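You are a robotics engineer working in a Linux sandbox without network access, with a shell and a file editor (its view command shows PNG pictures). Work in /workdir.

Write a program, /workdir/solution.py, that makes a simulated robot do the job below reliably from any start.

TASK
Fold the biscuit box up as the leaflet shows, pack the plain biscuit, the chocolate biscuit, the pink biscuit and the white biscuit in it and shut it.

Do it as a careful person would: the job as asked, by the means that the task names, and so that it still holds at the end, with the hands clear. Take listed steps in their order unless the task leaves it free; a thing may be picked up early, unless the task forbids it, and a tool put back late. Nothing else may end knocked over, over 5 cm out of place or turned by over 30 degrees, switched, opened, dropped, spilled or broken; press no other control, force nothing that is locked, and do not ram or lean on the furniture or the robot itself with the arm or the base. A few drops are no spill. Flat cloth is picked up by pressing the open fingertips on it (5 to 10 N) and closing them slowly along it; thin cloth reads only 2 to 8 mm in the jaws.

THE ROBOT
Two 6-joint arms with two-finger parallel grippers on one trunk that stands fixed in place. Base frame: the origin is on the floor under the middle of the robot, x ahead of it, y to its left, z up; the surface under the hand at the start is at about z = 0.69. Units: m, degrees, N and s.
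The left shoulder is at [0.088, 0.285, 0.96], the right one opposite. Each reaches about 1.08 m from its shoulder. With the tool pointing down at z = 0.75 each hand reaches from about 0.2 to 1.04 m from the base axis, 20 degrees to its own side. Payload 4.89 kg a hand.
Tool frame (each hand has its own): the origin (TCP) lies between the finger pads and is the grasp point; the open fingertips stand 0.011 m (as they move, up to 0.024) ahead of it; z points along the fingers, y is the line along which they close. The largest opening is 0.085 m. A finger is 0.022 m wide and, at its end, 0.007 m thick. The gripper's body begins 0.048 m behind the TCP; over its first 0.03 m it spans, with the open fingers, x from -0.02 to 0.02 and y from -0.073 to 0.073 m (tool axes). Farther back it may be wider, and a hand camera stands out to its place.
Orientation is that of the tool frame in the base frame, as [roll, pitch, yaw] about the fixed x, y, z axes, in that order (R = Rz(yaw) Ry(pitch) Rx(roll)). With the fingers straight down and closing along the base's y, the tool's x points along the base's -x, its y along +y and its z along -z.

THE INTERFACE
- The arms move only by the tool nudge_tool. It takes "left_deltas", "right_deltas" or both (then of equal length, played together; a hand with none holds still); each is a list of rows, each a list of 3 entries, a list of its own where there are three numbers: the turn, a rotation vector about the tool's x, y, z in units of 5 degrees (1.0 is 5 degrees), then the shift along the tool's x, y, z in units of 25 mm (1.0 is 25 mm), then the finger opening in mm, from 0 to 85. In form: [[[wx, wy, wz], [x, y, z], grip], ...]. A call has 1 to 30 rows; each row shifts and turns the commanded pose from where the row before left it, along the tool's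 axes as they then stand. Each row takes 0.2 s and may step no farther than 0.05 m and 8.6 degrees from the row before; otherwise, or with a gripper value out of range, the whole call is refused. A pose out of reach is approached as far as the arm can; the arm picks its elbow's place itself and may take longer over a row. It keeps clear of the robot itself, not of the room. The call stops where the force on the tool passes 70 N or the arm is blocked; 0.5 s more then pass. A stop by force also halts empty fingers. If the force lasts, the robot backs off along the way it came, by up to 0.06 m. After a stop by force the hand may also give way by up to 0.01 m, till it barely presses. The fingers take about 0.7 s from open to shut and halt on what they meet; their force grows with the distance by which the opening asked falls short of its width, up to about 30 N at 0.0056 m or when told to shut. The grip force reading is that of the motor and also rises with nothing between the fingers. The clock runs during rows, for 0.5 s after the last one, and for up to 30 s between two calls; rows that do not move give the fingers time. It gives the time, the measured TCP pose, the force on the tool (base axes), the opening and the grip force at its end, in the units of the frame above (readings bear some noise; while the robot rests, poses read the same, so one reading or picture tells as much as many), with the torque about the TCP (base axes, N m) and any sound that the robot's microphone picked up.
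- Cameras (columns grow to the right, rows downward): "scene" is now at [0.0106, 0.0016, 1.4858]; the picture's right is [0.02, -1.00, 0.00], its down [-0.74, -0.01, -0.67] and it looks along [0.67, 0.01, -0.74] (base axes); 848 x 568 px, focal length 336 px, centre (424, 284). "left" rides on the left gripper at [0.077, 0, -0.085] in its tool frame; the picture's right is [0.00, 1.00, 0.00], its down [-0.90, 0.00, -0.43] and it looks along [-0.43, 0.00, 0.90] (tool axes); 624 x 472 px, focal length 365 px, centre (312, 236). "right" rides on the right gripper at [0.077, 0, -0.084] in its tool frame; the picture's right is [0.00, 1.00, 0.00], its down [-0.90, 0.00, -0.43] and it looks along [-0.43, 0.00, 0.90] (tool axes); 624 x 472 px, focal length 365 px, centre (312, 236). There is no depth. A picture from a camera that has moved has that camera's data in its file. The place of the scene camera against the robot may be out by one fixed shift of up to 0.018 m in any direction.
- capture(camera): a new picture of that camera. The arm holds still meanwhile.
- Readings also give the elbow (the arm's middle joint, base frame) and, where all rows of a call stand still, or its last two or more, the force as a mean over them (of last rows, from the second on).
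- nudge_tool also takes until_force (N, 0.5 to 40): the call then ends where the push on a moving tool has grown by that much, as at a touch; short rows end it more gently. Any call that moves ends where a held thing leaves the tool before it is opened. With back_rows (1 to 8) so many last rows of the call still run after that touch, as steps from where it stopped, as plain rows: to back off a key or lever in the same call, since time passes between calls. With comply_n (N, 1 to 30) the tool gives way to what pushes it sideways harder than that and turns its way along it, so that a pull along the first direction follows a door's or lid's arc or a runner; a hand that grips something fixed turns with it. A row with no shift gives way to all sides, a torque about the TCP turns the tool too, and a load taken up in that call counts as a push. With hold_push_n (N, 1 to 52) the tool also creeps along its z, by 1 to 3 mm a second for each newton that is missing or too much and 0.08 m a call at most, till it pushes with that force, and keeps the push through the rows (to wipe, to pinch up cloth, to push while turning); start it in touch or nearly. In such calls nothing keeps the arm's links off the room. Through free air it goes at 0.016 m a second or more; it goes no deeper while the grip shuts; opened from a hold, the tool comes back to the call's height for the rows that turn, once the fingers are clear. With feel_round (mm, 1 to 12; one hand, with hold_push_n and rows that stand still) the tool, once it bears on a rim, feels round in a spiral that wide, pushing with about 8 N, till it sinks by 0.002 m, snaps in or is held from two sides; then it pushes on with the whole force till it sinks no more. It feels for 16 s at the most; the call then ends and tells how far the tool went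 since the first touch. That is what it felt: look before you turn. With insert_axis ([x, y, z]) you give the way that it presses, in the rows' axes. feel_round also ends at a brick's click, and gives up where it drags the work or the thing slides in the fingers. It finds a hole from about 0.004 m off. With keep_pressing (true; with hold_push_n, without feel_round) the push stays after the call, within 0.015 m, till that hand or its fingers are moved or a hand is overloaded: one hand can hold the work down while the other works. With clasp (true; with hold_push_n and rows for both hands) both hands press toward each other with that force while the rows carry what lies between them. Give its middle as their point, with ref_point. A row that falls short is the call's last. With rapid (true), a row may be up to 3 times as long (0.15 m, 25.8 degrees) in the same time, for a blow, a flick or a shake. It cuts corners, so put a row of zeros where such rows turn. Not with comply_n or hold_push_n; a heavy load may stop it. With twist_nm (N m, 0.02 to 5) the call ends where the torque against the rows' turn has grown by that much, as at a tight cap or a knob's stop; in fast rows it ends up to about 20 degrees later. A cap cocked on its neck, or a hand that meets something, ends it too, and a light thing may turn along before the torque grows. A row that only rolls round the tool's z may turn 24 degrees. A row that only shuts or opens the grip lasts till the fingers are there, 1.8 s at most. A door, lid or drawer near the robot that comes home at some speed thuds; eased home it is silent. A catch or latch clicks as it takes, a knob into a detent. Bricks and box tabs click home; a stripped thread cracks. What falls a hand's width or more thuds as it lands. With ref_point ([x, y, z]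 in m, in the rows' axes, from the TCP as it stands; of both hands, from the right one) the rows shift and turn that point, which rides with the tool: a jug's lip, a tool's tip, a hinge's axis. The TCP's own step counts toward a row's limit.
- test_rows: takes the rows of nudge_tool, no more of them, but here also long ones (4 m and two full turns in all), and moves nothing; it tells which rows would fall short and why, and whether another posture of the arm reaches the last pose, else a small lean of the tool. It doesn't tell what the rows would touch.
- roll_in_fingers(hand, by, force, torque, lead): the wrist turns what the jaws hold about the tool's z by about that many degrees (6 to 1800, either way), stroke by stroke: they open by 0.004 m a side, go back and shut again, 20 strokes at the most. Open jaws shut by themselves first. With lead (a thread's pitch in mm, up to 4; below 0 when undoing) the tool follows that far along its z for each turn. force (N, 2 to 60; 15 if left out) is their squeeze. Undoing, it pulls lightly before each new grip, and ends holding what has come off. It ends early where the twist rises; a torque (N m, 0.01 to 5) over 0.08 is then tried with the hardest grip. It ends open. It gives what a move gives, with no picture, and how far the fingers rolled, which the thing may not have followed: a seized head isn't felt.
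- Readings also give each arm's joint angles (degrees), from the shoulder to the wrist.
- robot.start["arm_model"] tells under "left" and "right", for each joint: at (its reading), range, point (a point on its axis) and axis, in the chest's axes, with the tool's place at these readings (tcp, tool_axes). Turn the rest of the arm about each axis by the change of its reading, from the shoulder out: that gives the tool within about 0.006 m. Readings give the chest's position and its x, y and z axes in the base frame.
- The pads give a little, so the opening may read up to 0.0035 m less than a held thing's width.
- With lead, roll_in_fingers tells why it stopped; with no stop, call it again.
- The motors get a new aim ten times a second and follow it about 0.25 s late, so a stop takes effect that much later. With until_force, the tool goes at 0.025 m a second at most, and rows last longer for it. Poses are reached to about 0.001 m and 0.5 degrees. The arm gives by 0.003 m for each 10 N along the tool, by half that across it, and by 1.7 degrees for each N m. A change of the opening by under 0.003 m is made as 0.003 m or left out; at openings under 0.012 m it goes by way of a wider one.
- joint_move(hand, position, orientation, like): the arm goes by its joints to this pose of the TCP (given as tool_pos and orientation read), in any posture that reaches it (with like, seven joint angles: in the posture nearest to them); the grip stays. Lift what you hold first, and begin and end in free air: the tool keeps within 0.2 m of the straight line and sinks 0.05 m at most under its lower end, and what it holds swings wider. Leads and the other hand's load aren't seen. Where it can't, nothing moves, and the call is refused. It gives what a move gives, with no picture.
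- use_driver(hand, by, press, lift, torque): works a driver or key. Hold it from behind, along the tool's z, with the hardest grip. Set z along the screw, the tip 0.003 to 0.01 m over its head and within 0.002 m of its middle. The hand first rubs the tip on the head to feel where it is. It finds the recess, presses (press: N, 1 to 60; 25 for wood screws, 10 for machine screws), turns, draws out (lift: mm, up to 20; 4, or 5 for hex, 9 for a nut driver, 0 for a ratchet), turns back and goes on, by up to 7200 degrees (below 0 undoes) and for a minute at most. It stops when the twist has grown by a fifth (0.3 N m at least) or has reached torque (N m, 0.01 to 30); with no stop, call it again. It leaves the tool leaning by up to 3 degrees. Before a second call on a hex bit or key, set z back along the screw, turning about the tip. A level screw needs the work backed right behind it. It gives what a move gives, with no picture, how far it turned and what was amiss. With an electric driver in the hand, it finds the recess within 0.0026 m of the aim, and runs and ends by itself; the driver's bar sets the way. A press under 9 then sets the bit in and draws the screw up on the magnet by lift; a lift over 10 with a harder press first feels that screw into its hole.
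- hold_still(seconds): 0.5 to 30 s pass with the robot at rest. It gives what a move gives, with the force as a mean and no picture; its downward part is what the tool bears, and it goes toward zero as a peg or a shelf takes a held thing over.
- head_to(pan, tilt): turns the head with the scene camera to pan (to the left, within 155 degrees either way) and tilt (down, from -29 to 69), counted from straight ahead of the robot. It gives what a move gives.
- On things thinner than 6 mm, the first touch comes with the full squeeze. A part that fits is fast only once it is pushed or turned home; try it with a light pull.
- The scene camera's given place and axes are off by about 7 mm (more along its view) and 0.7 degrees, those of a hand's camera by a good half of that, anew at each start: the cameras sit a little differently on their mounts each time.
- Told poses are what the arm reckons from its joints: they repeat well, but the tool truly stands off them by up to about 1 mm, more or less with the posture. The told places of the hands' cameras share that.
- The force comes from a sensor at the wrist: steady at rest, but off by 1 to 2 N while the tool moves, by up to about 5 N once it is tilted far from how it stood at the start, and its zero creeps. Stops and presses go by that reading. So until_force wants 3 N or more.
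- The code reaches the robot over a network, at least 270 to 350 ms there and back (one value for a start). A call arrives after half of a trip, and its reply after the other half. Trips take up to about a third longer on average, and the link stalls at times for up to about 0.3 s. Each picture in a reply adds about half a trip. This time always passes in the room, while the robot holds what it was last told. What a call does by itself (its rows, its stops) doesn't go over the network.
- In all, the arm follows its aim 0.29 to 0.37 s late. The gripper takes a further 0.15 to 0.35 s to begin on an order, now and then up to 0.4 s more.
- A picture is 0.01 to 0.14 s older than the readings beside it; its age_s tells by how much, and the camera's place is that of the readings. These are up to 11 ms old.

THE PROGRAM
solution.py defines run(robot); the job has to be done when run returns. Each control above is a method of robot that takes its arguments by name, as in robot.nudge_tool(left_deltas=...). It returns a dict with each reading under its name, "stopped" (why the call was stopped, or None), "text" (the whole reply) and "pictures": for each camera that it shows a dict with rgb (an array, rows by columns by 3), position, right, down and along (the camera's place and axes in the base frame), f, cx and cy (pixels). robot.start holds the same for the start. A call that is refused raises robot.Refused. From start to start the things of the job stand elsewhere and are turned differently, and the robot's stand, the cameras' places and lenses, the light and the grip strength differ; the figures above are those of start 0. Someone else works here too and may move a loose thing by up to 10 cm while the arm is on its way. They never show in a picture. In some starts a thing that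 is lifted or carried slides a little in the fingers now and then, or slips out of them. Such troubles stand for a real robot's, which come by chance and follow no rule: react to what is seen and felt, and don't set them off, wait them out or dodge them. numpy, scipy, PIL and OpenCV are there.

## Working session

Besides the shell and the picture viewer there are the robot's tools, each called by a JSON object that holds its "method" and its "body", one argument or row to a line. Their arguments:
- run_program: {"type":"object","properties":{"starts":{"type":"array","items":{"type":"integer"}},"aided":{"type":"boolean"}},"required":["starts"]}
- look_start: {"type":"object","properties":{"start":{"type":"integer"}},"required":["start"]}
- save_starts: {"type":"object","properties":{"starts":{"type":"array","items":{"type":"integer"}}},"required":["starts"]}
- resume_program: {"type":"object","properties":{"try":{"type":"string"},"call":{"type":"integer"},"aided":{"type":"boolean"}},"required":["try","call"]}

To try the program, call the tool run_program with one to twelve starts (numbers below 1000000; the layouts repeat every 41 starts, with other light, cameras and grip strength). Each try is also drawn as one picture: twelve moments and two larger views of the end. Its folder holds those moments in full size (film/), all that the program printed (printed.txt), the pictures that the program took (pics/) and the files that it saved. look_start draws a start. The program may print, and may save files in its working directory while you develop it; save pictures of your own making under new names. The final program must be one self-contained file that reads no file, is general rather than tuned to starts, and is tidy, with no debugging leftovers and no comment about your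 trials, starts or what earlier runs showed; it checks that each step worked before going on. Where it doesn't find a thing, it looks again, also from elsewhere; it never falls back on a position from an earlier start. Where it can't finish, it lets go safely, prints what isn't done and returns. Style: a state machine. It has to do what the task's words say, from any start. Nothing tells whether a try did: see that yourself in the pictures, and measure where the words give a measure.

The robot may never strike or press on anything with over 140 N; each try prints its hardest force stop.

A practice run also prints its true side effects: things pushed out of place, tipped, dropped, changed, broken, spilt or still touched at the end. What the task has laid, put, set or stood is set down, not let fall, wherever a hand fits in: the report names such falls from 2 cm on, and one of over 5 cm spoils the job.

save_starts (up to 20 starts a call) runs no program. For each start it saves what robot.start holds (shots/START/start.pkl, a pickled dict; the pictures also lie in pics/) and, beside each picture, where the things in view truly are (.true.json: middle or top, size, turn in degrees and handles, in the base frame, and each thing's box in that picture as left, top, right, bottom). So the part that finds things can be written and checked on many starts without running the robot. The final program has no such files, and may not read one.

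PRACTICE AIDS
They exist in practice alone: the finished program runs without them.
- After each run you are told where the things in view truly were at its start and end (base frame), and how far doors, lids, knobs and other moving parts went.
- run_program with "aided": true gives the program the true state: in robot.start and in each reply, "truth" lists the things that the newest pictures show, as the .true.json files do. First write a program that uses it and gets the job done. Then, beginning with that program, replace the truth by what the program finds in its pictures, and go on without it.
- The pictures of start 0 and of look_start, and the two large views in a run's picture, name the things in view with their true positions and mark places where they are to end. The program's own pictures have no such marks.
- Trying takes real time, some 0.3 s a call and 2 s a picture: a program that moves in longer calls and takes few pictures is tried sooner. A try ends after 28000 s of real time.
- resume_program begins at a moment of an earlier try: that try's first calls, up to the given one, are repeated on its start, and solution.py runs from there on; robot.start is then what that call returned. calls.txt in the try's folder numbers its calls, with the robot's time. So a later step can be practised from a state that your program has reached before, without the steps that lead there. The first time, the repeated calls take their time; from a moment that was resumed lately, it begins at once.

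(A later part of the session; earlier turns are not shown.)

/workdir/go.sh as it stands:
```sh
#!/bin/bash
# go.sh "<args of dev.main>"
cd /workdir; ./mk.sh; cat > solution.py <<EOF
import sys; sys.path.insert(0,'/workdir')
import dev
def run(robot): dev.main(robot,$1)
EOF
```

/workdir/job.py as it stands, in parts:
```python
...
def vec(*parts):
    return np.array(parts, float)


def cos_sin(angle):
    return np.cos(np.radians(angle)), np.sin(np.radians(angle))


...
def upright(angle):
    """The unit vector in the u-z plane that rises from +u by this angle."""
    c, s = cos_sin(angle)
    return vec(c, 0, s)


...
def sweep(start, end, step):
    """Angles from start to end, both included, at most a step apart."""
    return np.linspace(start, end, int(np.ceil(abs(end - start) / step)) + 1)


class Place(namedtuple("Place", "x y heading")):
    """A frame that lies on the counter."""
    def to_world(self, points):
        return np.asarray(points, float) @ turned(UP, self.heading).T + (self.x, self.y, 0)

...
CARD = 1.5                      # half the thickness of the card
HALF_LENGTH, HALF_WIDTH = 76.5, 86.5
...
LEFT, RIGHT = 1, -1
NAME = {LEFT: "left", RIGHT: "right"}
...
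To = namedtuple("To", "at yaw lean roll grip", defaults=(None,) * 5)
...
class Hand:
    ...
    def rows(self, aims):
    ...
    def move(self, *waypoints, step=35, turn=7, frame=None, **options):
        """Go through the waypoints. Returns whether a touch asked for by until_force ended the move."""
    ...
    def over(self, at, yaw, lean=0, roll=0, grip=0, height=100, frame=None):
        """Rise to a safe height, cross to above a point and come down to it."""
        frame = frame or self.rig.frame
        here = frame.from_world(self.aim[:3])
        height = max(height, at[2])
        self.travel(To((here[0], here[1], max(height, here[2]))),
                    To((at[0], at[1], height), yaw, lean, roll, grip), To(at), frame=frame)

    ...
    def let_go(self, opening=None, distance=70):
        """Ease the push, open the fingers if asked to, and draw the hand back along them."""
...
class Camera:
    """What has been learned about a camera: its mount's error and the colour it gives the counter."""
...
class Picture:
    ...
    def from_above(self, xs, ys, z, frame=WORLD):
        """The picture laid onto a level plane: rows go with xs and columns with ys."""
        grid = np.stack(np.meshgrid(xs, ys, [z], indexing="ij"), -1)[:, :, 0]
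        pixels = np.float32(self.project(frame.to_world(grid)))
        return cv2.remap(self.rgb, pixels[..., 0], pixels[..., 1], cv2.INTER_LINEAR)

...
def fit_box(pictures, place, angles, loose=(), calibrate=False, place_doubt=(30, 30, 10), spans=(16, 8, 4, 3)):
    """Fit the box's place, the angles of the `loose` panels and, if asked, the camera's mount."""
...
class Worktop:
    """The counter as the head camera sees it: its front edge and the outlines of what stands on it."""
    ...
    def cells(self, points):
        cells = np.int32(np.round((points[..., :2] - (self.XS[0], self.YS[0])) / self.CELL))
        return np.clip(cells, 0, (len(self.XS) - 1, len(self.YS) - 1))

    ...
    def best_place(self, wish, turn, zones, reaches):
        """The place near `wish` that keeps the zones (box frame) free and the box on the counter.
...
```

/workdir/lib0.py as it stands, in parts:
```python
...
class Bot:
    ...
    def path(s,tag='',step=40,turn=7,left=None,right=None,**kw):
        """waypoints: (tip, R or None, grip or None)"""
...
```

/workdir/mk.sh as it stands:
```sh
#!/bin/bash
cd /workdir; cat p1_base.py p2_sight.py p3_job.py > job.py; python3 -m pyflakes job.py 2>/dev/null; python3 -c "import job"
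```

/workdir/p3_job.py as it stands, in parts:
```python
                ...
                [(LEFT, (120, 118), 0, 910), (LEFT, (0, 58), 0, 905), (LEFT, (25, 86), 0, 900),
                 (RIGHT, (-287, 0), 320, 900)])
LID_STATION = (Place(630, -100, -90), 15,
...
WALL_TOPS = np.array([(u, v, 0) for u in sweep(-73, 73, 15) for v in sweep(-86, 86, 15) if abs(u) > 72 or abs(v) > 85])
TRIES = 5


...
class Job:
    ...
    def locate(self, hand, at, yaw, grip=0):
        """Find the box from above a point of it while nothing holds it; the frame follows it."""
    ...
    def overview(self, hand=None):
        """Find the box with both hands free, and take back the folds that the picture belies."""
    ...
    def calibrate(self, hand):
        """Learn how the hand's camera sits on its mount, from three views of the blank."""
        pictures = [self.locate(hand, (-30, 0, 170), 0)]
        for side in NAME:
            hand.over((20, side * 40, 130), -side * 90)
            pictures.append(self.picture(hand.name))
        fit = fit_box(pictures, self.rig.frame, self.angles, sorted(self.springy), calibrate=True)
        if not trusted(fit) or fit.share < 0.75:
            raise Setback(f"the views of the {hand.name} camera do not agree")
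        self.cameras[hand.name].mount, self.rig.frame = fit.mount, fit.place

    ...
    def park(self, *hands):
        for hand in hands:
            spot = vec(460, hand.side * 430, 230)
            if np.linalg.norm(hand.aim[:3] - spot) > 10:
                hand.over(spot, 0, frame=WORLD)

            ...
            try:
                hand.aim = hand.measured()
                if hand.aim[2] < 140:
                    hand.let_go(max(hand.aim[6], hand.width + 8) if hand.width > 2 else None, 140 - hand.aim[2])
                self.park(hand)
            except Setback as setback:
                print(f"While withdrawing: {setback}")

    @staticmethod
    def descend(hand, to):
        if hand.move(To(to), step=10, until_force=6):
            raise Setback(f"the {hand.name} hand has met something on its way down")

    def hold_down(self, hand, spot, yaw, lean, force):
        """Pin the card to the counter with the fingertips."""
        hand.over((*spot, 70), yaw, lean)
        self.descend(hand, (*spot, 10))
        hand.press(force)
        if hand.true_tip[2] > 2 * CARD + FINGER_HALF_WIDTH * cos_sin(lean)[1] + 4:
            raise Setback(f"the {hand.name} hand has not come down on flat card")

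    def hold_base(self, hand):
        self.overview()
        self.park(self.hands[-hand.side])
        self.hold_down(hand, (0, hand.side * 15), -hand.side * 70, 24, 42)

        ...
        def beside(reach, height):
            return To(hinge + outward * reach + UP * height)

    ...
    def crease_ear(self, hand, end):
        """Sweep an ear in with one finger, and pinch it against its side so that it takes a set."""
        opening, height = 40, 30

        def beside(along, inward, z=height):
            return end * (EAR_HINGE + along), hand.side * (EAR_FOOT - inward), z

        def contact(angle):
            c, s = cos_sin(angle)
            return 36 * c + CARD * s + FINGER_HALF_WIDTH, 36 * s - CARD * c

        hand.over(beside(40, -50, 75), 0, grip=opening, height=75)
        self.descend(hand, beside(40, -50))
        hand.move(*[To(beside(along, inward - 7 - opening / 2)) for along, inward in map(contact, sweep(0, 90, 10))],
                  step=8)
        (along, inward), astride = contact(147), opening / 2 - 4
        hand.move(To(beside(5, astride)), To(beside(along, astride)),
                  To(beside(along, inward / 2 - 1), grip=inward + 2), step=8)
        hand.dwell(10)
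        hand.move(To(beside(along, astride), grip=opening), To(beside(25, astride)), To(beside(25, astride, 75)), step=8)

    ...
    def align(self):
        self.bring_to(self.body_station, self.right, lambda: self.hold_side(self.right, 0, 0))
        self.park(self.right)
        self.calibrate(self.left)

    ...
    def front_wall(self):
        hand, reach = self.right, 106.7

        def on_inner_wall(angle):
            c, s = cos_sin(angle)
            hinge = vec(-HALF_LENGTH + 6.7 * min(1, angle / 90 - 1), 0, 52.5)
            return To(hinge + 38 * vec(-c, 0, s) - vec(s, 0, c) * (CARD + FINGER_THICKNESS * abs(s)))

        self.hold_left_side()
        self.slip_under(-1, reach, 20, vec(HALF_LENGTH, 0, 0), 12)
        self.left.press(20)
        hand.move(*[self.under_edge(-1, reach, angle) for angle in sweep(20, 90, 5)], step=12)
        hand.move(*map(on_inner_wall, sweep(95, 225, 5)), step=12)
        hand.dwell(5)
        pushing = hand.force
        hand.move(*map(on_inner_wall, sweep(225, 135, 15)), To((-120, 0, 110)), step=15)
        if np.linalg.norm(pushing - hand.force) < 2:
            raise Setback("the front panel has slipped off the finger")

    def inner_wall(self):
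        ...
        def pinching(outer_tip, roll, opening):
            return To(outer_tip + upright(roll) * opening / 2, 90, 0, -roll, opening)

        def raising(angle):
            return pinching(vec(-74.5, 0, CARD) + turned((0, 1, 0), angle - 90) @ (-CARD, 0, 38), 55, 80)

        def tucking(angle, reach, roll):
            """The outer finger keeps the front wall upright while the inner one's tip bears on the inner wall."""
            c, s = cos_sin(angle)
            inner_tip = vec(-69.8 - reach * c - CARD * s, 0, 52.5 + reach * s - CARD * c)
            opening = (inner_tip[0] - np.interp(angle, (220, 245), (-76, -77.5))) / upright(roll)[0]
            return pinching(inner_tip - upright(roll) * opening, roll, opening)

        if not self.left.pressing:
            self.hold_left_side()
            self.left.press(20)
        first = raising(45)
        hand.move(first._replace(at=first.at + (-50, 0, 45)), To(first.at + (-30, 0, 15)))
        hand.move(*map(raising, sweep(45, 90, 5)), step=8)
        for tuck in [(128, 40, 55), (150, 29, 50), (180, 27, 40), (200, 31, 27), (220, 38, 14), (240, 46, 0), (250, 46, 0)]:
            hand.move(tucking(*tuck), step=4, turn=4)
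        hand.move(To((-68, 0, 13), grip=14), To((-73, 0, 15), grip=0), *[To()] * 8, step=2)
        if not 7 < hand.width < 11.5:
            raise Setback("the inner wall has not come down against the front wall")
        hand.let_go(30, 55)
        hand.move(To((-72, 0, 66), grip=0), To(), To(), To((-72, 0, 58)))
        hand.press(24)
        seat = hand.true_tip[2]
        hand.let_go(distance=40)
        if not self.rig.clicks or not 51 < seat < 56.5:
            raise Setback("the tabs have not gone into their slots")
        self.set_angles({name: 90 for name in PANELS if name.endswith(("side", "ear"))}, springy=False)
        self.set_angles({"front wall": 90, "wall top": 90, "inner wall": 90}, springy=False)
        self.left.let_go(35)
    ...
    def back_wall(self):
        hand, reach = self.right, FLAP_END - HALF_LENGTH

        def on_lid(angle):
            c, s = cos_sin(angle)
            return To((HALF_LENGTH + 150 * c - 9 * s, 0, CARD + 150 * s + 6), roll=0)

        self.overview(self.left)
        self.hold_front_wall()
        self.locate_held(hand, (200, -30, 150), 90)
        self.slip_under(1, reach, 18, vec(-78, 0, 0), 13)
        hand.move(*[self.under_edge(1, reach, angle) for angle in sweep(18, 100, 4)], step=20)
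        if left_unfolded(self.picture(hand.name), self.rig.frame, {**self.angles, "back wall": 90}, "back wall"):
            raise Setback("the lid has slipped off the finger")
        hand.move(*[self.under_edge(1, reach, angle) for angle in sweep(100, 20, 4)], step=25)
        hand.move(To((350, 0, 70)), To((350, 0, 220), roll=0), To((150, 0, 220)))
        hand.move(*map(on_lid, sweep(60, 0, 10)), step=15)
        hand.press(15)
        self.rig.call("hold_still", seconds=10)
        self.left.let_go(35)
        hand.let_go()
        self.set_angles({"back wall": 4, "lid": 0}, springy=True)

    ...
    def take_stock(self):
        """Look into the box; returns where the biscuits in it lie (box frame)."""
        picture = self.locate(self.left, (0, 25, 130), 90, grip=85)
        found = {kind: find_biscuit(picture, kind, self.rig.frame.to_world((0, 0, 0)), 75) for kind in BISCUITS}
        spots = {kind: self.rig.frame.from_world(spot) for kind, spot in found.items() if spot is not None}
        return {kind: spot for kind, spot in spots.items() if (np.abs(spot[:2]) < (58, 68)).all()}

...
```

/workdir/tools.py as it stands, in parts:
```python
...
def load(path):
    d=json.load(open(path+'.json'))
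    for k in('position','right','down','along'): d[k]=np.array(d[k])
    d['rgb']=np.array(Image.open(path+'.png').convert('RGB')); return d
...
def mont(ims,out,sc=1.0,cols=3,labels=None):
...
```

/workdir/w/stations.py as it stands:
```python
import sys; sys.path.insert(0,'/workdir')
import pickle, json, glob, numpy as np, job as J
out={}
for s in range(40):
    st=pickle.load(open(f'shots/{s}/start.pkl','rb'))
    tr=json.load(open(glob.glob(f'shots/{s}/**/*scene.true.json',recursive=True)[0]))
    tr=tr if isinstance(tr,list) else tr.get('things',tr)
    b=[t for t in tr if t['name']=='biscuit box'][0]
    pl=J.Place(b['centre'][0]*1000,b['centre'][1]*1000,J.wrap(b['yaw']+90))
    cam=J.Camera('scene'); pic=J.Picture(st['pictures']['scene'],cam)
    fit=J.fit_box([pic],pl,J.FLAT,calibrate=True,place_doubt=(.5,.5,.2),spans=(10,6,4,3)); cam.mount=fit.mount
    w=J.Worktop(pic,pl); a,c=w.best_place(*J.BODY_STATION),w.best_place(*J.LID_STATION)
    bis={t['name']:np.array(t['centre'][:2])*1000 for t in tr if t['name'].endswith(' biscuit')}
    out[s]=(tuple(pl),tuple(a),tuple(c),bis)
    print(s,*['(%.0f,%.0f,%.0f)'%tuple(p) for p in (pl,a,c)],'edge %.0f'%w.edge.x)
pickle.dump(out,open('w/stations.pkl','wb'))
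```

```bash
cd /workdir && cat > solution.py <<'EOF'
import sys; sys.path.insert(0,'/workdir')
import numpy as np, job as J, pickle
CASES=[('FW',(640,-160,0),(30,85,15,-180,0,0),(-35,0,35,90,0,0)),
('IW',(560,-152,-10),(30,85,15,-180,0,0),(-55,0,25,90,0,-15)),
('FW2',(640,-184,-10),(25,85,15,-180,0,0),(-85,0,95,90,0,0)),
('EAR',(592,-296,10),(0,15,5,-70,25,0),(55,-80,30,0,0,0)),
('EARL',(592,-296,10),(-85,80,30,0,0,0),(0,-15,5,70,25,0)),
('BW',(638,-244,-90),(-75,0,20,90,0,0),(45,0,220,90,0,0)),
('WING',(638,-244,-90),(185,-40,9,50,42,0),(210,62,17,90,0,0)),
('WINGR',(638,-244,-90),(172,25,9,15,42,0),(216,-62,17,90,0,0)),
('SHUT',(638,-244,-90),(-75,20,53,0,0,0),(-27,-20,85,180,35,0))]
def run(robot):
    rig=J.Rig(robot); out=open('log.txt','w')
    for name,st,l,r in CASES:
        f=J.Place(*st); A=lambda p:np.r_[f.to_world(p[:3]),p[3]+f.heading,p[4],p[5],0]
        L,R=A(l),A(r); ys=np.r_[-200,np.arange(-40,100,5)]
        rep=robot.test_rows(left_deltas=rig.hands[1].rows([L]*len(ys)),right_deltas=rig.hands[-1].rows([R+np.r_[0,y,0,0,0,0,0] for y in ys]))
        print(name,rep['text'][:330].replace('\n',' | '),file=out)
EOF
```

```text
(no output)
```

{"method": "run_program", "body": {
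  "starts": [5],
  "aided": true
}}

```text
start 5: the program ran to its end; ended at 3 s after 9 calls; force stops 0; side effects: none; picture: runs/049_start5/film.png
truly, at the start (base frame, m): biscuit box middle [0.647, -0.064, 0.691], turned -111.0 degrees; plain biscuit middle [0.643, 0.148, 0.708], turned -15.0 degrees; biscuit box inside top [0.648, -0.065, 0.693], turned -111.0 degrees; chocolate biscuit middle [0.664, 0.231, 0.708], turned 35.0 degrees; pink biscuit middle [0.554, 0.174, 0.708], turned 85.0 degrees; white biscuit middle [0.575, 0.256, 0.708], turned 135.0 degrees; biscuit tray middle [0.61, 0.202, 0.694], turned 75.0 degrees; biscuit box right side middle [0.607, -0.169, 0.691], turned to -0.0 degrees (shut 90.0, open 0.0); biscuit box right back ear middle [0.702, -0.205, 0.691], turned to 0.0 degrees (shut 90.0, open 0.0); biscuit box back wall middle [0.742, -0.1, 0.691], turned to -0.0 degrees (shut 90.0, open 0.0); biscuit box left front ear middle [0.59, 0.077, 0.691], turned to -0.0 degrees (shut 90.0, open 0.0); biscuit box right front ear middle [0.511, -0.132, 0.691], turned to -0.0 degrees (shut 90.0, open 0.0); biscuit box right lid wing middle [0.8, -0.231, 0.691], turned to 0.0 degrees (shut 90.0, open 0.0); biscuit box front wall middle [0.551, -0.028, 0.691], turned to -0.0 degrees (shut 90.0, open 0.0); biscuit box lid middle [0.833, -0.135, 0.691], turned to 0.0 degrees (shut 90.0, open 0.0); box leaflet middle [0.864, 0.302, 0.823], turned -89.0 degrees
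truly, at the end (base frame, m): biscuit box middle [0.647, -0.064, 0.691], turned -111.0 degrees; plain biscuit middle [0.643, 0.148, 0.708], turned -15.0 degrees; biscuit box inside top [0.648, -0.065, 0.693], turned -111.0 degrees; chocolate biscuit middle [0.664, 0.231, 0.708], turned 35.0 degrees; pink biscuit middle [0.554, 0.174, 0.708], turned 85.0 degrees; white biscuit middle [0.575, 0.256, 0.708], turned 135.0 degrees; biscuit tray middle [0.61, 0.202, 0.694], turned 75.0 degrees; biscuit box right side middle [0.607, -0.169, 0.691], turned to -0.0 degrees (shut 90.0, open 0.0); biscuit box right back ear middle [0.702, -0.205, 0.691], turned to 0.0 degrees (shut 90.0, open 0.0); biscuit box back wall middle [0.742, -0.1, 0.691], turned to -0.0 degrees (shut 90.0, open 0.0); biscuit box left front ear middle [0.59, 0.077, 0.691], turned to -0.0 degrees (shut 90.0, open 0.0); biscuit box right front ear middle [0.511, -0.132, 0.691], turned to -0.0 degrees (shut 90.0, open 0.0); biscuit box right lid wing middle [0.8, -0.231, 0.691], turned to 0.0 degrees (shut 90.0, open 0.0); biscuit box front wall middle [0.551, -0.028, 0.691], turned to -0.0 degrees (shut 90.0, open 0.0); biscuit box lid middle [0.833, -0.135, 0.691], turned to 0.0 degrees (shut 90.0, open 0.0); box leaflet middle [0.864, 0.302, 0.823], turned -89.0 degrees
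truly, parts that move: biscuit box right side turns from 90 (shut) to 0 (open) degrees: -0 at the start, -0 to -0 on the way, -0 at the end; biscuit box right back ear turns from 90 (shut) to 0 (open) degrees: 0 at the start, 0 to 0 on the way, 0 at the end; biscuit box back wall turns from 90 (shut) to 0 (open) degrees: -0 at the start, -0 to -0 on the way, -0 at the end; biscuit box left front ear turns from 90 (shut) to 0 (open) degrees: -0 at the start, -0 to -0 on the way, -0 at the end; biscuit box right front ear turns from 90 (shut) to 0 (open) degrees: -0 at the start, -0 to -0 on the way, -0 at the end; biscuit box right lid wing turns from 90 (shut) to 0 (open) degrees: 0 at the start, 0 to 0 on the way, 0 at the end; biscuit box front wall turns from 90 (shut) to 0 (open) degrees: -0 at the start, -0 to -0 on the way, -0 at the end; biscuit box lid turns from 90 (shut) to 0 (open) degrees: 0 at the start, 0 to 0 on the way, 0 at the end
```

```bash
cd /workdir && cat $(ls -td runs/* | head -1)/log.txt
```

```text
FW right hand would fall short: row 17, 18, 19, 20, 21, 22, 23, 24, 25, 26, 27, 28, 29 (row 17: the arm would meet the other arm; short by 0.004 m and 0.0 degrees; another posture of the arm reaches the last pose)
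IW left hand would fall short: row 1, 2, 3, 4, 5, 6, 7, 8, 9, 10, 11, 12, 13, 14, 15, 16, 17, 18, 19, 20, 21, 22, 23, 24, 25, 26, 27, 28, 29 (row 1: joint 6 at its end (1 is at the shoulder); short by 0.057 m and 23.0 degrees; another posture of the arm reaches the last pose)
FW2 left hand would fall short: row 1, 2, 3, 4, 5, 6, 7, 8, 9, 10, 11, 12, 13, 14, 15, 16, 17, 18, 19, 20, 21, 22, 23, 24, 25, 26, 27, 28, 29 (row 1: joint 6 at its end (1 is at the shoulder); short by 0.062 m and 23.0 degrees; no clear posture reaches the last pose from here; it does with the tool turned by [-12.0, -9.0, 0.0] degre
EAR every row is in reach
EARL every row is in reach
BW right hand would fall short: row 12, 13, 14, 15, 16, 17, 18, 19, 20, 21, 22, 23, 24, 25, 26, 27, 28, 29 (row 12: the arm would meet the other arm; short by 0.007 m and 0.0 degrees; another posture of the arm reaches the last pose)
WING every row is in reach
WINGR every row is in reach
SHUT every row is in reach
```

```bash
cd /workdir && cat > w/st2.py <<'EOF'
import sys; sys.path.insert(0,'/workdir')
import pickle, numpy as np, job as J, cv2
from tools import mont
S=pickle.load(open('w/stations.pkl','rb')); ims=[]
for s in map(int,sys.argv[1:]):
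    st=pickle.load(open(f'shots/{s}/start.pkl','rb')); pl=J.Place(*S[s][0])
    cam=J.Camera('scene'); pic=J.Picture(st['pictures']['scene'],cam)
    cam.mount=J.fit_box([pic],pl,J.FLAT,calibrate=True,place_doubt=(.5,.5,.2),spans=(10,6,4,3)).mount
    w=J.Worktop(pic,pl); im=np.uint8(np.clip(pic.from_above(w.XS,w.YS,0),0,255)).copy(); im[w.room==0]=(255,0,0)
    im=cv2.resize(im,None,fx=2,fy=2)
    for spec,col in((J.BODY_STATION,(0,0,255)),(J.LID_STATION,(0,160,0))):
        p=w.best_place(*spec)
        for u0,u1,v0,v1 in spec[2]:
            cv2.polylines(im,[(w.cells(p.to_world([(u0,v0,0),(u0,v1,0),(u1,v1,0),(u1,v0,0)]))[:,::-1]*2).copy()],True,col)
    ims.append(im[::-1,::-1][40:,:].copy())
mont(ims,'w/a.png',.85,2,sys.argv[1:])
EOF
python3 w/st2.py 14 23 2 32
```

```text
(no output)
```

View /workdir/w/a.png

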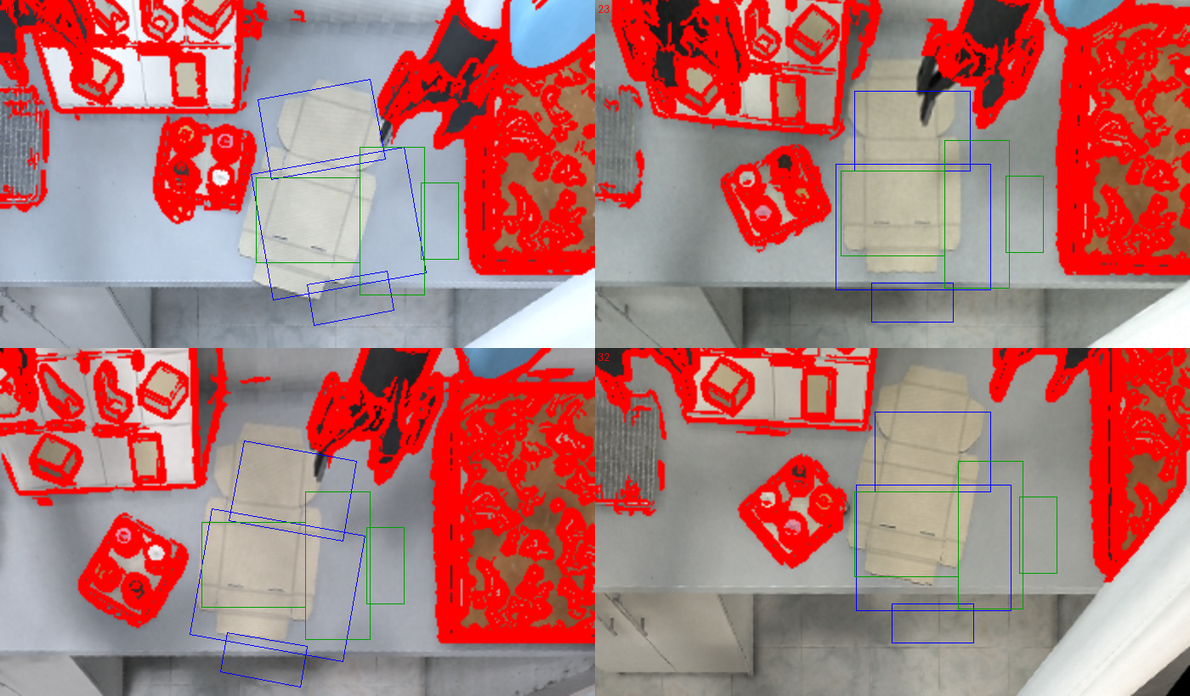

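```bash
cd /workdir && python3 - <<'EOF'
s=open('w/stations.py').read()
s=s.replace("w=J.Worktop(pic,pl); a,c","""w=J.Worktop(pic,pl); th=w.room==0; th[np.ix_((w.XS>pl.x-20)&(w.XS<pl.x+400),(w.YS>pl.y-410)&(w.YS<pl.y+40))]=0; w.room=J.cv2.distanceTransform(np.uint8(~th),J.cv2.DIST_L2,5)*4
    a,c""").replace("print(s,*['(%.0f,%.0f,%.0f)'%tuple(p) for p in (pl,a,c)],'edge %.0f'%w.edge.x)","print(s,*['%.0f,%.0f,%.0f'%tuple(p) for p in (a,c)],end=' | ')")
open('w/stations.py','w').write(s)

s=open('p3_job.py').read()
def rep(a,b,n=1):
    global s
    assert s.count(a)>=1,a
    s=s.replace(a,b)
# calibration views
rep('''        pictures = [self.locate(hand, (-30, 0, 170), 0)]
        for side in NAME:
            hand.over((20, side * 40, 130), -side * 90)''','''        pictures = [self.locate(hand, (-40, 0, 170), 0)]
        for side in NAME:
            hand.over((-45, (side + hand.side) * 20, 130), -side * 90)''')
# ear lean
rep('''        hand.over(beside(40, -50, 75), 0, grip=opening, height=75)''','''        hand.over(beside(40, -50, 75), 0, 10 if end > 0 and hand is self.left else 0, grip=opening, height=75)''')
# working line of the right hand at the front wall
rep('''    @staticmethod
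    def under_edge(end, reach, angle):
        """The finger as a ramp under the far edge of what hangs on the front (-1) or back (1) of the base."""
        (c, s), roll = cos_sin(angle), np.interp(angle, (20, 60), (35, 0))
        edge = vec(HALF_LENGTH + reach * c + CARD * s, 0, CARD + reach * s - CARD * c)
        tip = edge - 14 * upright(90 - roll) + 8 * upright(-roll)
        return To(tip * (end, 1, 1), 90, 0, end * roll)
''','''    @staticmethod
    def under_edge(end, reach, angle):
        """The finger as a ramp under the far edge of what hangs on the front (-1) or back (1) of the base."""
        across, last_roll = (ASIDE, 0) if end < 0 else (0, 14)
        (c, s), roll = cos_sin(angle), np.interp(angle, (20, 60), (35, last_roll))
        edge = vec(HALF_LENGTH + reach * c + CARD * s, across, CARD + reach * s - CARD * c)
        tip = edge - 14 * upright(90 - roll) + 8 * upright(-roll)
        return To(tip * (end, 1, 1), 90, 0, end * roll)
''')
rep("min(1, angle / 90 - 1), 0, 52.5)","min(1, angle / 90 - 1), ASIDE, 52.5)")
rep("To((-120, 0, 110)), step=15)","To((-120, ASIDE, 110)), step=15)")
rep("pinching(vec(-74.5, 0, CARD)","pinching(vec(-74.5, ASIDE, CARD)")
rep("inner_tip = vec(-69.8 - reach * c - CARD * s, 0, 52.5","inner_tip = vec(-69.8 - reach * c - CARD * s, ASIDE, 52.5")
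rep("hand.move(To((-68, 0, 13), grip=14), To((-73, 0, 15), grip=0)","hand.move(To((-68, ASIDE, 13), grip=14), To((-73, ASIDE, 15), grip=0)")
rep("hand.move(To((-72, 0, 66), grip=0), To(), To(), To((-72, 0, 58)))","hand.move(To((-72, ASIDE / 2, 66), grip=0), To(), To(), To((-72, ASIDE / 2, 58)))")
rep("sweep(18, 100, 4)","sweep(18, 98, 4)"); rep("sweep(100, 20, 4)","sweep(98, 20, 4)")
rep("TRIES = 5\n","ASIDE = -22.0                   # v at which the right hand works on the front wall, clear of the left one\nTRIES = 5\n")
rep("(0, 25, 130), 90, grip=85","(0, 0, 130), 90, grip=85")
# stand-by pose of the right hand at the lid
rep('''        self.overview()
        self.park(self.right)
        self.hold_down(self.left, spot, yaw, 42, 42)''','''        self.overview()
        self.right.over(STAND_BY, 90)
        self.hold_down(self.left, spot, yaw, 42, 42)''')
rep('''                self.park(self.right)
                self.left.let_go()''','''                self.right.over(STAND_BY, 90)
                self.left.let_go()''')
rep('''            self.park(self.right)
            self.left.let_go()''','''            self.right.over(STAND_BY, 90)
            self.left.let_go()''')
rep("ASIDE = -22.0","STAND_BY = (330, -30, 150)      # where the right hand waits beyond the lid\nASIDE = -22.0")
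rep("(RIGHT, (-287, 0), 320, 900)","(RIGHT, (-287, -22), 315, 900)")
open('p3_job.py','w').write(s)
EOF
./mk.sh; python3 w/stations.py; echo; grep -n "def park" -A6 p3_job.py
```

```text
0 640,-168,0 630,-100,-90 | 1 640,-160,0 638,-68,-90 | 2 632,-184,0 630,-100,-90 | 3 624,-176,0 630,-100,-90 | 4 624,-192,0 630,-132,-90 | 5 640,-160,0 622,-84,-90 | 6 664,-200,0 678,-132,-90 | 7 640,-280,0 630,-212,-90 | 8 640,-184,-5 630,-124,-90 | 9 640,-160,0 630,-60,-90 | 10 624,-248,0 630,-180,-90 | 11 640,-296,0 638,-244,-90 | 12 640,-160,0 630,-68,-90 | 13 672,-232,0 678,-164,-90 | 14 608,-272,-10 598,-220,-90 | 15 640,-200,0 630,-132,-90 | 16 632,-264,0 630,-196,-90 | 17 640,-176,0 630,-100,-90 | 18 640,-160,0 638,-60,-90 | 19 632,-256,-5 630,-196,-90 | 20 640,-200,0 638,-140,-90 | 21 640,-160,0 630,-68,-90 | 22 640,-256,0 630,-188,-90 | 23 624,-272,-5 630,-196,-90 | 24 640,-160,0 630,-100,-90 | 25 640,-184,-10 630,-132,-90 | 26 640,-280,0 630,-204,-90 | 27 640,-216,0 630,-140,-90 | 28 640,-256,0 606,-180,-90 | 29 608,-208,0 630,-140,-90 | 30 640,-280,0 638,-204,-90 | 31 664,-208,0 678,-140,-90 | 32 648,-296,0 678,-228,-90 | 33 640,-160,0 638,-68,-90 | 34 640,-224,0 638,-156,-90 | 35 608,-272,-10 630,-212,-90 | 36 664,-224,0 670,-148,-90 | 37 640,-160,0 630,-60,-90 | 38 624,-208,0 630,-132,-90 | 39 608,-272,-10 630,-220,-90 | 
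151:    def park(self, *hands):
152-        for hand in hands:
153-            spot = vec(460, hand.side * 430, 230)
154-            if np.linalg.norm(hand.aim[:3] - spot) > 10:
155-                hand.over(spot, 0, frame=WORLD)
156-
157-    def withdraw(self):
```

```bash
cd /workdir; ./go.sh "strict=False"
```

```text
(no output)
```

{"method": "run_program", "body": {
  "starts": [73,55,66,74],
  "aided": true
}}

```text
start 73: the program ran to its end; ended at 140 s after 68 calls; force stops 0; side effects: none; picture: runs/050_start73/film.png
truly, at the start (base frame, m): biscuit box middle [0.755, -0.25, 0.691], turned -101.0 degrees; plain biscuit middle [0.732, -0.041, 0.708], turned -50.0 degrees; biscuit box inside top [0.756, -0.25, 0.693], turned -101.0 degrees; chocolate biscuit middle [0.795, 0.016, 0.708], turned 0.0 degrees; pink biscuit middle [0.673, 0.031, 0.708], turned 50.0 degrees; white biscuit middle [0.736, 0.087, 0.708], turned 100.0 degrees; biscuit box inner wall middle [0.598, -0.22, 0.691], turned to -0.0 degrees (shut 90.0, open 0.0); biscuit box wall top middle [0.626, -0.225, 0.691], turned to -0.0 degrees (shut 90.0, open 0.0); biscuit box right front ear middle [0.633, -0.341, 0.691], turned to -0.0 degrees (shut 90.0, open 0.0); biscuit box front wall middle [0.654, -0.231, 0.691], turned to -0.0 degrees (shut 90.0, open 0.0); biscuit box right side middle [0.733, -0.36, 0.691], turned to -0.0 degrees (shut 90.0, open 0.0); biscuit box left front ear middle [0.675, -0.121, 0.691], turned to -0.0 degrees (shut 90.0, open 0.0); biscuit tray middle [0.734, 0.023, 0.694], turned 40.0 degrees; biscuit box left side middle [0.776, -0.14, 0.691], turned to -0.0 degrees (shut 90.0, open 0.0); biscuit box right back ear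 middle [0.833, -0.379, 0.691], turned to 0.0 degrees (shut 90.0, open 0.0); biscuit box back wall middle [0.855, -0.269, 0.691], turned to -0.0 degrees (shut 90.0, open 0.0)
truly, at the end (base frame, m): biscuit box middle [0.755, -0.25, 0.691], turned -101.0 degrees; plain biscuit middle [0.732, -0.041, 0.708], turned -50.0 degrees; biscuit box inside top [0.756, -0.25, 0.693], turned -101.0 degrees; chocolate biscuit middle [0.795, 0.016, 0.708], turned 0.0 degrees; pink biscuit middle [0.673, 0.031, 0.708], turned 50.0 degrees; white biscuit middle [0.736, 0.087, 0.708], turned 100.0 degrees; biscuit box right front ear middle [0.633, -0.341, 0.691], turned to -0.0 degrees (shut 90.0, open 0.0); biscuit box inner wall middle [0.598, -0.22, 0.691], turned to -0.0 degrees (shut 90.0, open 0.0); biscuit box wall top middle [0.626, -0.225, 0.691], turned to -0.0 degrees (shut 90.0, open 0.0); biscuit box front wall middle [0.654, -0.231, 0.691], turned to -0.0 degrees (shut 90.0, open 0.0); biscuit box right side middle [0.733, -0.36, 0.691], turned to -0.0 degrees (shut 90.0, open 0.0)
truly, parts that move: biscuit box inner wall turns from 90 (shut) to 0 (open) degrees: -0 at the start, -0 to -0 on the way, -0 at the end; biscuit box wall top turns from 90 (shut) to 0 (open) degrees: -0 at the start, -0 to -0 on the way, -0 at the end; biscuit box right front ear turns from 90 (shut) to 0 (open) degrees: -0 at the start, -0 to -0 on the way, -0 at the end; biscuit box front wall turns from 90 (shut) to 0 (open) degrees: -0 at the start, -0 to -0 on the way, -0 at the end; biscuit box right side turns from 90 (shut) to 0 (open) degrees: -0 at the start, -0 to -0 on the way, -0 at the end; biscuit box left front ear turns from 90 (shut) to 0 (open) degrees: -0 at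 the start, -0 to -0 on the way, -0 at the end; biscuit box left side turns from 90 (shut) to 0 (open) degrees: -0 at the start, -0 to -0 on the way, -0 at the end; biscuit box right back ear turns from 90 (shut) to 0 (open) degrees: 0 at the start, 0 to 0 on the way, 0 at the end
Setback while finding the blank: the box is not in sight
Setback while finding the blank: the box is not in sight
Setback while finding the blank: the box is not in sight
Setback while finding the blank: the box is not in sight
Setback while finding the blank: the box is not in sight
Not done: finding the blank; folding the right side up; bringing the blank within reach of both hands; folding the left side up; folding the ears in; folding the front wall up; rolling the inner wall over into its slots; turning the box; folding the back wall up; folding the lid's wings in; folding the lid's flap in; packing the biscuits; shutting the lid

start 55: the program ran to its end; ended at 140 s after 73 calls; force stops 0; side effects: none; picture: runs/050_start55/film.png
truly, at the start (base frame, m): biscuit box middle [0.61, -0.225, 0.691], turned -106.0 degrees; plain biscuit middle [0.776, 0.057, 0.708], turned 81.0 degrees; biscuit box inside top [0.612, -0.226, 0.693], turned -106.0 degrees; chocolate biscuit middle [0.691, 0.068, 0.708], turned 131.0 degrees; pink biscuit middle [0.76, -0.035, 0.708], turned -179.0 degrees; white biscuit middle [0.676, -0.023, 0.708], turned -129.0 degrees; biscuit box right front ear middle [0.481, -0.305, 0.691], turned to -0.0 degrees (shut 90.0, open 0.0); biscuit box right side middle [0.579, -0.333, 0.691], turned to 0.0 degrees (shut 90.0, open 0.0); biscuit box front wall middle [0.512, -0.197, 0.691], turned to -0.0 degrees (shut 90.0, open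 0.0); biscuit box wall top middle [0.484, -0.189, 0.691], turned to -0.0 degrees (shut 90.0, open 0.0); biscuit box inner wall middle [0.457, -0.181, 0.691], turned to -0.0 degrees (shut 90.0, open 0.0); biscuit box right back ear middle [0.677, -0.361, 0.691], turned to 0.0 degrees (shut 90.0, open 0.0); biscuit box back wall middle [0.708, -0.253, 0.691], turned to -0.0 degrees (shut 90.0, open 0.0); biscuit box left front ear middle [0.542, -0.089, 0.691], turned to -0.0 degrees (shut 90.0, open 0.0); biscuit tray middle [0.726, 0.017, 0.694], turned 171.0 degrees; biscuit box left side middle [0.641, -0.117, 0.691], turned to -0.0 degrees (shut 90.0, open 0.0)
truly, at the end (base frame, m): biscuit box middle [0.61, -0.225, 0.691], turned -106.0 degrees; plain biscuit middle [0.776, 0.057, 0.708], turned 81.0 degrees; biscuit box inside top [0.612, -0.226, 0.693], turned -106.0 degrees; chocolate biscuit middle [0.691, 0.068, 0.708], turned 131.0 degrees; pink biscuit middle [0.76, -0.035, 0.708], turned -179.0 degrees; white biscuit middle [0.676, -0.023, 0.708], turned -129.0 degrees; biscuit box right front ear middle [0.481, -0.305, 0.691], turned to -0.0 degrees (shut 90.0, open 0.0); biscuit box right side middle [0.579, -0.333, 0.691], turned to 0.0 degrees (shut 90.0, open 0.0); biscuit box right back ear middle [0.677, -0.361, 0.691], turned to 0.0 degrees (shut 90.0, open 0.0); biscuit box front wall middle [0.512, -0.197, 0.691], turned to -0.0 degrees (shut 90.0, open 0.0); biscuit box wall top middle [0.484, -0.189, 0.691], turned to -0.0 degrees (shut 90.0, open 0.0); biscuit box inner wall middle [0.457, -0.181, 0.691], turned to -0.0 degrees (shut 90.0, open 0.0); biscuit box back wall middle [0.708, -0.253, 0.691], turned to -0.0 degrees (shut 90.0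, open 0.0); biscuit box right lid wing middle [0.777, -0.378, 0.691], turned to 0.0 degrees (shut 90.0, open 0.0); cooling rack middle [0.77, 0.6, 0.699], turned -92.0 degrees; biscuit box left front ear middle [0.542, -0.089, 0.691], turned to -0.0 degrees (shut 90.0, open 0.0)
truly, parts that move: biscuit box right front ear turns from 90 (shut) to 0 (open) degrees: -0 at the start, -0 to -0 on the way, -0 at the end; biscuit box right side turns from 90 (shut) to 0 (open) degrees: 0 at the start, 0 to 0 on the way, 0 at the end; biscuit box front wall turns from 90 (shut) to 0 (open) degrees: -0 at the start, -0 to -0 on the way, -0 at the end; biscuit box wall top turns from 90 (shut) to 0 (open) degrees: -0 at the start, -0 to -0 on the way, -0 at the end; biscuit box inner wall turns from 90 (shut) to 0 (open) degrees: -0 at the start, -0 to -0 on the way, -0 at the end; biscuit box right back ear turns from 90 (shut) to 0 (open) degrees: 0 at the start, 0 to 0 on the way, 0 at the end; biscuit box back wall turns from 90 (shut) to 0 (open) degrees: -0 at the start, -0 to -0 on the way, -0 at the end; biscuit box left front ear turns from 90 (shut) to 0 (open) degrees: -0 at the start, -0 to -0 on the way, -0 at the end
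Setback while finding the blank: the box is not in sight
Setback while finding the blank: the box is not in sight
Setback while finding the blank: the box is not in sight
Setback while finding the blank: the box is not in sight
Setback while finding the blank: the box is not in sight
Not done: finding the blank; folding the right side up; bringing the blank within reach of both hands; folding the left side up; folding the ears in; folding the front wall up; rolling the inner wall over into its slots; turning the box; folding the back wall up; folding the lid's wings in; folding the lid's flap in; packing the biscuits; shutting the lid

start 66: the program ran to its end; ended at 1148 s after 436 calls; force stops 0; side effects: none; picture: runs/050_start66/film.png
truly, at the start (base frame, m): biscuit box middle [0.687, -0.145, 0.691], turned -118.0 degrees; plain biscuit middle [0.707, 0.068, 0.708], turned -33.0 degrees; biscuit box inside top [0.688, -0.146, 0.693], turned -118.0 degrees; chocolate biscuit middle [0.752, 0.14, 0.708], turned 17.0 degrees; pink biscuit middle [0.63, 0.12, 0.708], turned 67.0 degrees; white biscuit middle [0.675, 0.192, 0.708], turned 117.0 degrees; biscuit box right front ear middle [0.543, -0.195, 0.691], turned to -0.0 degrees (shut 90.0, open 0.0); biscuit box right side middle [0.633, -0.244, 0.691], turned to -0.0 degrees (shut 90.0, open 0.0); biscuit box front wall middle [0.597, -0.096, 0.691], turned to -0.0 degrees (shut 90.0, open 0.0); biscuit box right back ear middle [0.723, -0.292, 0.691], turned to 0.0 degrees (shut 90.0, open 0.0); biscuit box wall top middle [0.571, -0.083, 0.691], turned to -0.0 degrees (shut 90.0, open 0.0); biscuit box inner wall middle [0.546, -0.069, 0.691], turned to -0.0 degrees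 (shut 90.0, open 0.0); box leaflet middle [0.945, 0.179, 0.823], turned -91.0 degrees; biscuit box back wall middle [0.777, -0.194, 0.691], turned to -0.0 degrees (shut 90.0, open 0.0); biscuit tray middle [0.691, 0.13, 0.694], turned 57.0 degrees; biscuit box right lid wing middle [0.817, -0.331, 0.691], turned to 0.0 degrees (shut 90.0, open 0.0)
truly, at the end (base frame, m): biscuit box middle [0.624, -0.13, 0.691], turned 180.0 degrees; plain biscuit middle [0.66, -0.162, 0.707], turned -10.0 degrees; biscuit box inside top [0.624, -0.132, 0.693], turned 180.0 degrees; chocolate biscuit middle [0.587, -0.102, 0.707], turned 10.0 degrees; pink biscuit middle [0.587, -0.162, 0.707], turned 59.0 degrees; white biscuit middle [0.66, -0.104, 0.707], turned 110.0 degrees; biscuit box right back ear middle [0.565, -0.203, 0.717], turned to 89.4 degrees (shut 90.0, open 0.0); biscuit box back wall middle [0.623, -0.208, 0.717], turned to 87.4 degrees (shut 90.0, open 0.0); biscuit box right lid wing middle [0.543, -0.133, 0.725], turned to 92.1 degrees (shut 90.0, open 0.0); biscuit box right side middle [0.537, -0.129, 0.717], turned to 89.2 degrees (shut 90.0, open 0.0); biscuit box left back ear middle [0.681, -0.204, 0.717], turned to 89.4 degrees (shut 90.0, open 0.0); biscuit box lid middle [0.624, -0.137, 0.744], turned to 91.3 degrees (shut 90.0, open 0.0); biscuit box left lid wing middle [0.705, -0.135, 0.725], turned to 92.5 degrees (shut 90.0, open 0.0); cooling rack middle [0.77, 0.65, 0.699], turned -92.0 degrees; biscuit box right front ear middle [0.567, -0.056, 0.717], turned to 89.6 degrees (shut 90.0, open 0.0)
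truly, parts that move: biscuit box right front ear turns from 90 (shut) to 0 (open) degrees: -0 at the start, -4.3 to 144.4 on the way, 89.6 at the end; biscuit box right side turns from 90 (shut) to 0 (open) degrees: -0 at the start, -0 to 136.7 on the way, 89.2 at the end; biscuit box front wall turns from 90 (shut) to 0 (open) degrees: -0 at the start, -0 to 90.6 on the way, 89.4 at the end; biscuit box right back ear turns from 90 (shut) to 0 (open) degrees: 0 at the start, -4.3 to 147.4 on the way, 89.4 at the end; biscuit box wall top turns from 90 (shut) to 0 (open) degrees: -0 at the start, -0 to 98 on the way, 88.5 at the end; biscuit box inner wall turns from 90 (shut) to 0 (open) degrees: -0 at the start, -0 to 108.7 on the way, 90.7 at the end; biscuit box back wall turns from 90 (shut) to 0 (open) degrees: -0 at the start, -0.2 to 89.8 on the way, 87.4 at the end; biscuit box right lid wing turns from 90 (shut) to 0 (open) degrees: 0 at the start, 0 to 154.2 on the way, 92.1 at the end
The biscuits are packed and the box is shut.

start 74: the program ran to its end; ended at 176 s after 76 calls; force stops 0; side effects: none; picture: runs/050_start74/film.png
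truly, at the start (base frame, m): biscuit box middle [0.743, -0.051, 0.691], turned -124.0 degrees; plain biscuit middle [0.626, 0.229, 0.708], turned -134.0 degrees; biscuit box inside top [0.744, -0.052, 0.693], turned -124.0 degrees; chocolate biscuit middle [0.688, 0.171, 0.708], turned -84.0 degrees; pink biscuit middle [0.692, 0.294, 0.708], turned -34.0 degrees; white biscuit middle [0.754, 0.236, 0.708], turned 16.0 degrees; biscuit box right front ear middle [0.595, -0.086, 0.691], turned to -0.0 degrees (shut 90.0, open 0.0); biscuit box right side middle [0.679, -0.144, 0.691], turned to -0.0 degrees (shut 90.0, open 0.0); biscuit box right back ear middle [0.764, -0.201, 0.691], turned to 0.0 degrees (shut 90.0, open 0.0); biscuit box front wall middle [0.658, 0.007, 0.691], turned to -0.0 degrees (shut 90.0, open 0.0); biscuit box wall top middle [0.634, 0.023, 0.691], turned to -0.0 degrees (shut 90.0, open 0.0); biscuit box inner wall middle [0.611, 0.039, 0.691], turned to -0.0 degrees (shut 90.0, open 0.0); biscuit box back wall middle [0.827, -0.109, 0.691], turned to -0.0 degrees (shut 90.0, open 0.0); biscuit box right lid wing middle [0.853, -0.249, 0.691], turned to 0.0 degrees (shut 90.0, open 0.0); biscuit tray middle [0.69, 0.232, 0.694], turned -45.0 degrees; biscuit box left front ear middle [0.721, 0.099, 0.691], turned to -0.0 degrees (shut 90.0, open 0.0)
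truly, at the end (base frame, m): biscuit box middle [0.743, -0.051, 0.691], turned -124.0 degrees; plain biscuit middle [0.626, 0.229, 0.708], turned -134.0 degrees; biscuit box inside top [0.744, -0.052, 0.693], turned -124.0 degrees; chocolate biscuit middle [0.688, 0.171, 0.708], turned -84.0 degrees; pink biscuit middle [0.692, 0.294, 0.708], turned -34.0 degrees; white biscuit middle [0.754, 0.236, 0.708], turned 16.0 degrees; biscuit tray middle [0.69, 0.232, 0.694], turned -45.0 degrees; biscuit box right side middle [0.679, -0.144, 0.691], turned to -0.0 degrees (shut 90.0, open 0.0); biscuit box right front ear middle [0.595, -0.086, 0.691], turned to -0.0 degrees (shut 90.0, open 0.0)
truly, parts that move: biscuit box right front ear turns from 90 (shut) to 0 (open) degrees: -0 at the start, -0 to -0 on the way, -0 at the end; biscuit box right side turns from 90 (shut) to 0 (open) degrees: -0 at the start, -0 to -0 on the way, -0 at the end; biscuit box right back ear turns from 90 (shut) to 0 (open) degrees: 0 at the start, 0 to 0 on the way, 0 at the end; biscuit box front wall turns from 90 (shut) to 0 (open) degrees: -0 at the start, -0 to -0 on the way, -0 at the end; biscuit box wall top turns from 90 (shut) to 0 (open) degrees: -0 at the start, -0 to -0 on the way, -0 at the end; biscuit box inner wall turns from 90 (shut) to 0 (open) degrees: -0 at the start, -0 to -0 on the way, -0 at the end; biscuit box back wall turns from 90 (shut) to 0 (open) degrees: -0 at the start, -0 to -0 on the way, -0 at the end; biscuit box right lid wing turns from 90 (shut) to 0 (open) degrees: 0 at the start, 0 to 0 on the way, 0 at the end
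Setback while finding the blank: the box is not in sight
Setback while finding the blank: the box is not in sight
Setback while finding the blank: the box is not in sight
Setback while finding the blank: the box is not in sight
Setback while finding the blank: the box is not in sight
Not done: finding the blank; folding the right side up; bringing the blank within reach of both hands; folding the left side up; folding the ears in; folding the front wall up; rolling the inner wall over into its slots; turning the box; folding the back wall up; folding the lid's wings in; folding the lid's flap in; packing the biscuits; shutting the lid
```

```bash
cd /workdir; cat > s.sh <<'EOF'
#!/bin/bash
# s.sh N : state lines and setbacks of the last N runs
cd /workdir; for R in $(ls -d runs/* | tail -${1:-1}); do echo "## $R"; grep -E "^!!|^== END|Traceback|Error" $R/log.txt | cut -c1-170; done
EOF
chmod +x s.sh; ./s.sh 4
```

```text
## runs/050_start55
!! SETBACK the box is not in sight
!! SETBACK the box is not in sight
!! SETBACK the box is not in sight
!! SETBACK the box is not in sight
!! SETBACK the box is not in sight
== END 73 t=140 
## runs/050_start66
== END 436 t=1148 RS=89 RF=91 RB=88 LS=90 LF=90 LB=90 BW=88 IW=90 WT=89 FW=90 LID=91 FL=88 LW=93 RW=92
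## runs/050_start73
!! SETBACK the box is not in sight
!! SETBACK the box is not in sight
!! SETBACK the box is not in sight
!! SETBACK the box is not in sight
!! SETBACK the box is not in sight
== END 68 t=139 
## runs/050_start74
!! SETBACK the box is not in sight
!! SETBACK the box is not in sight
!! SETBACK the box is not in sight
!! SETBACK the box is not in sight
!! SETBACK the box is not in sight
== END 76 t=175 
```

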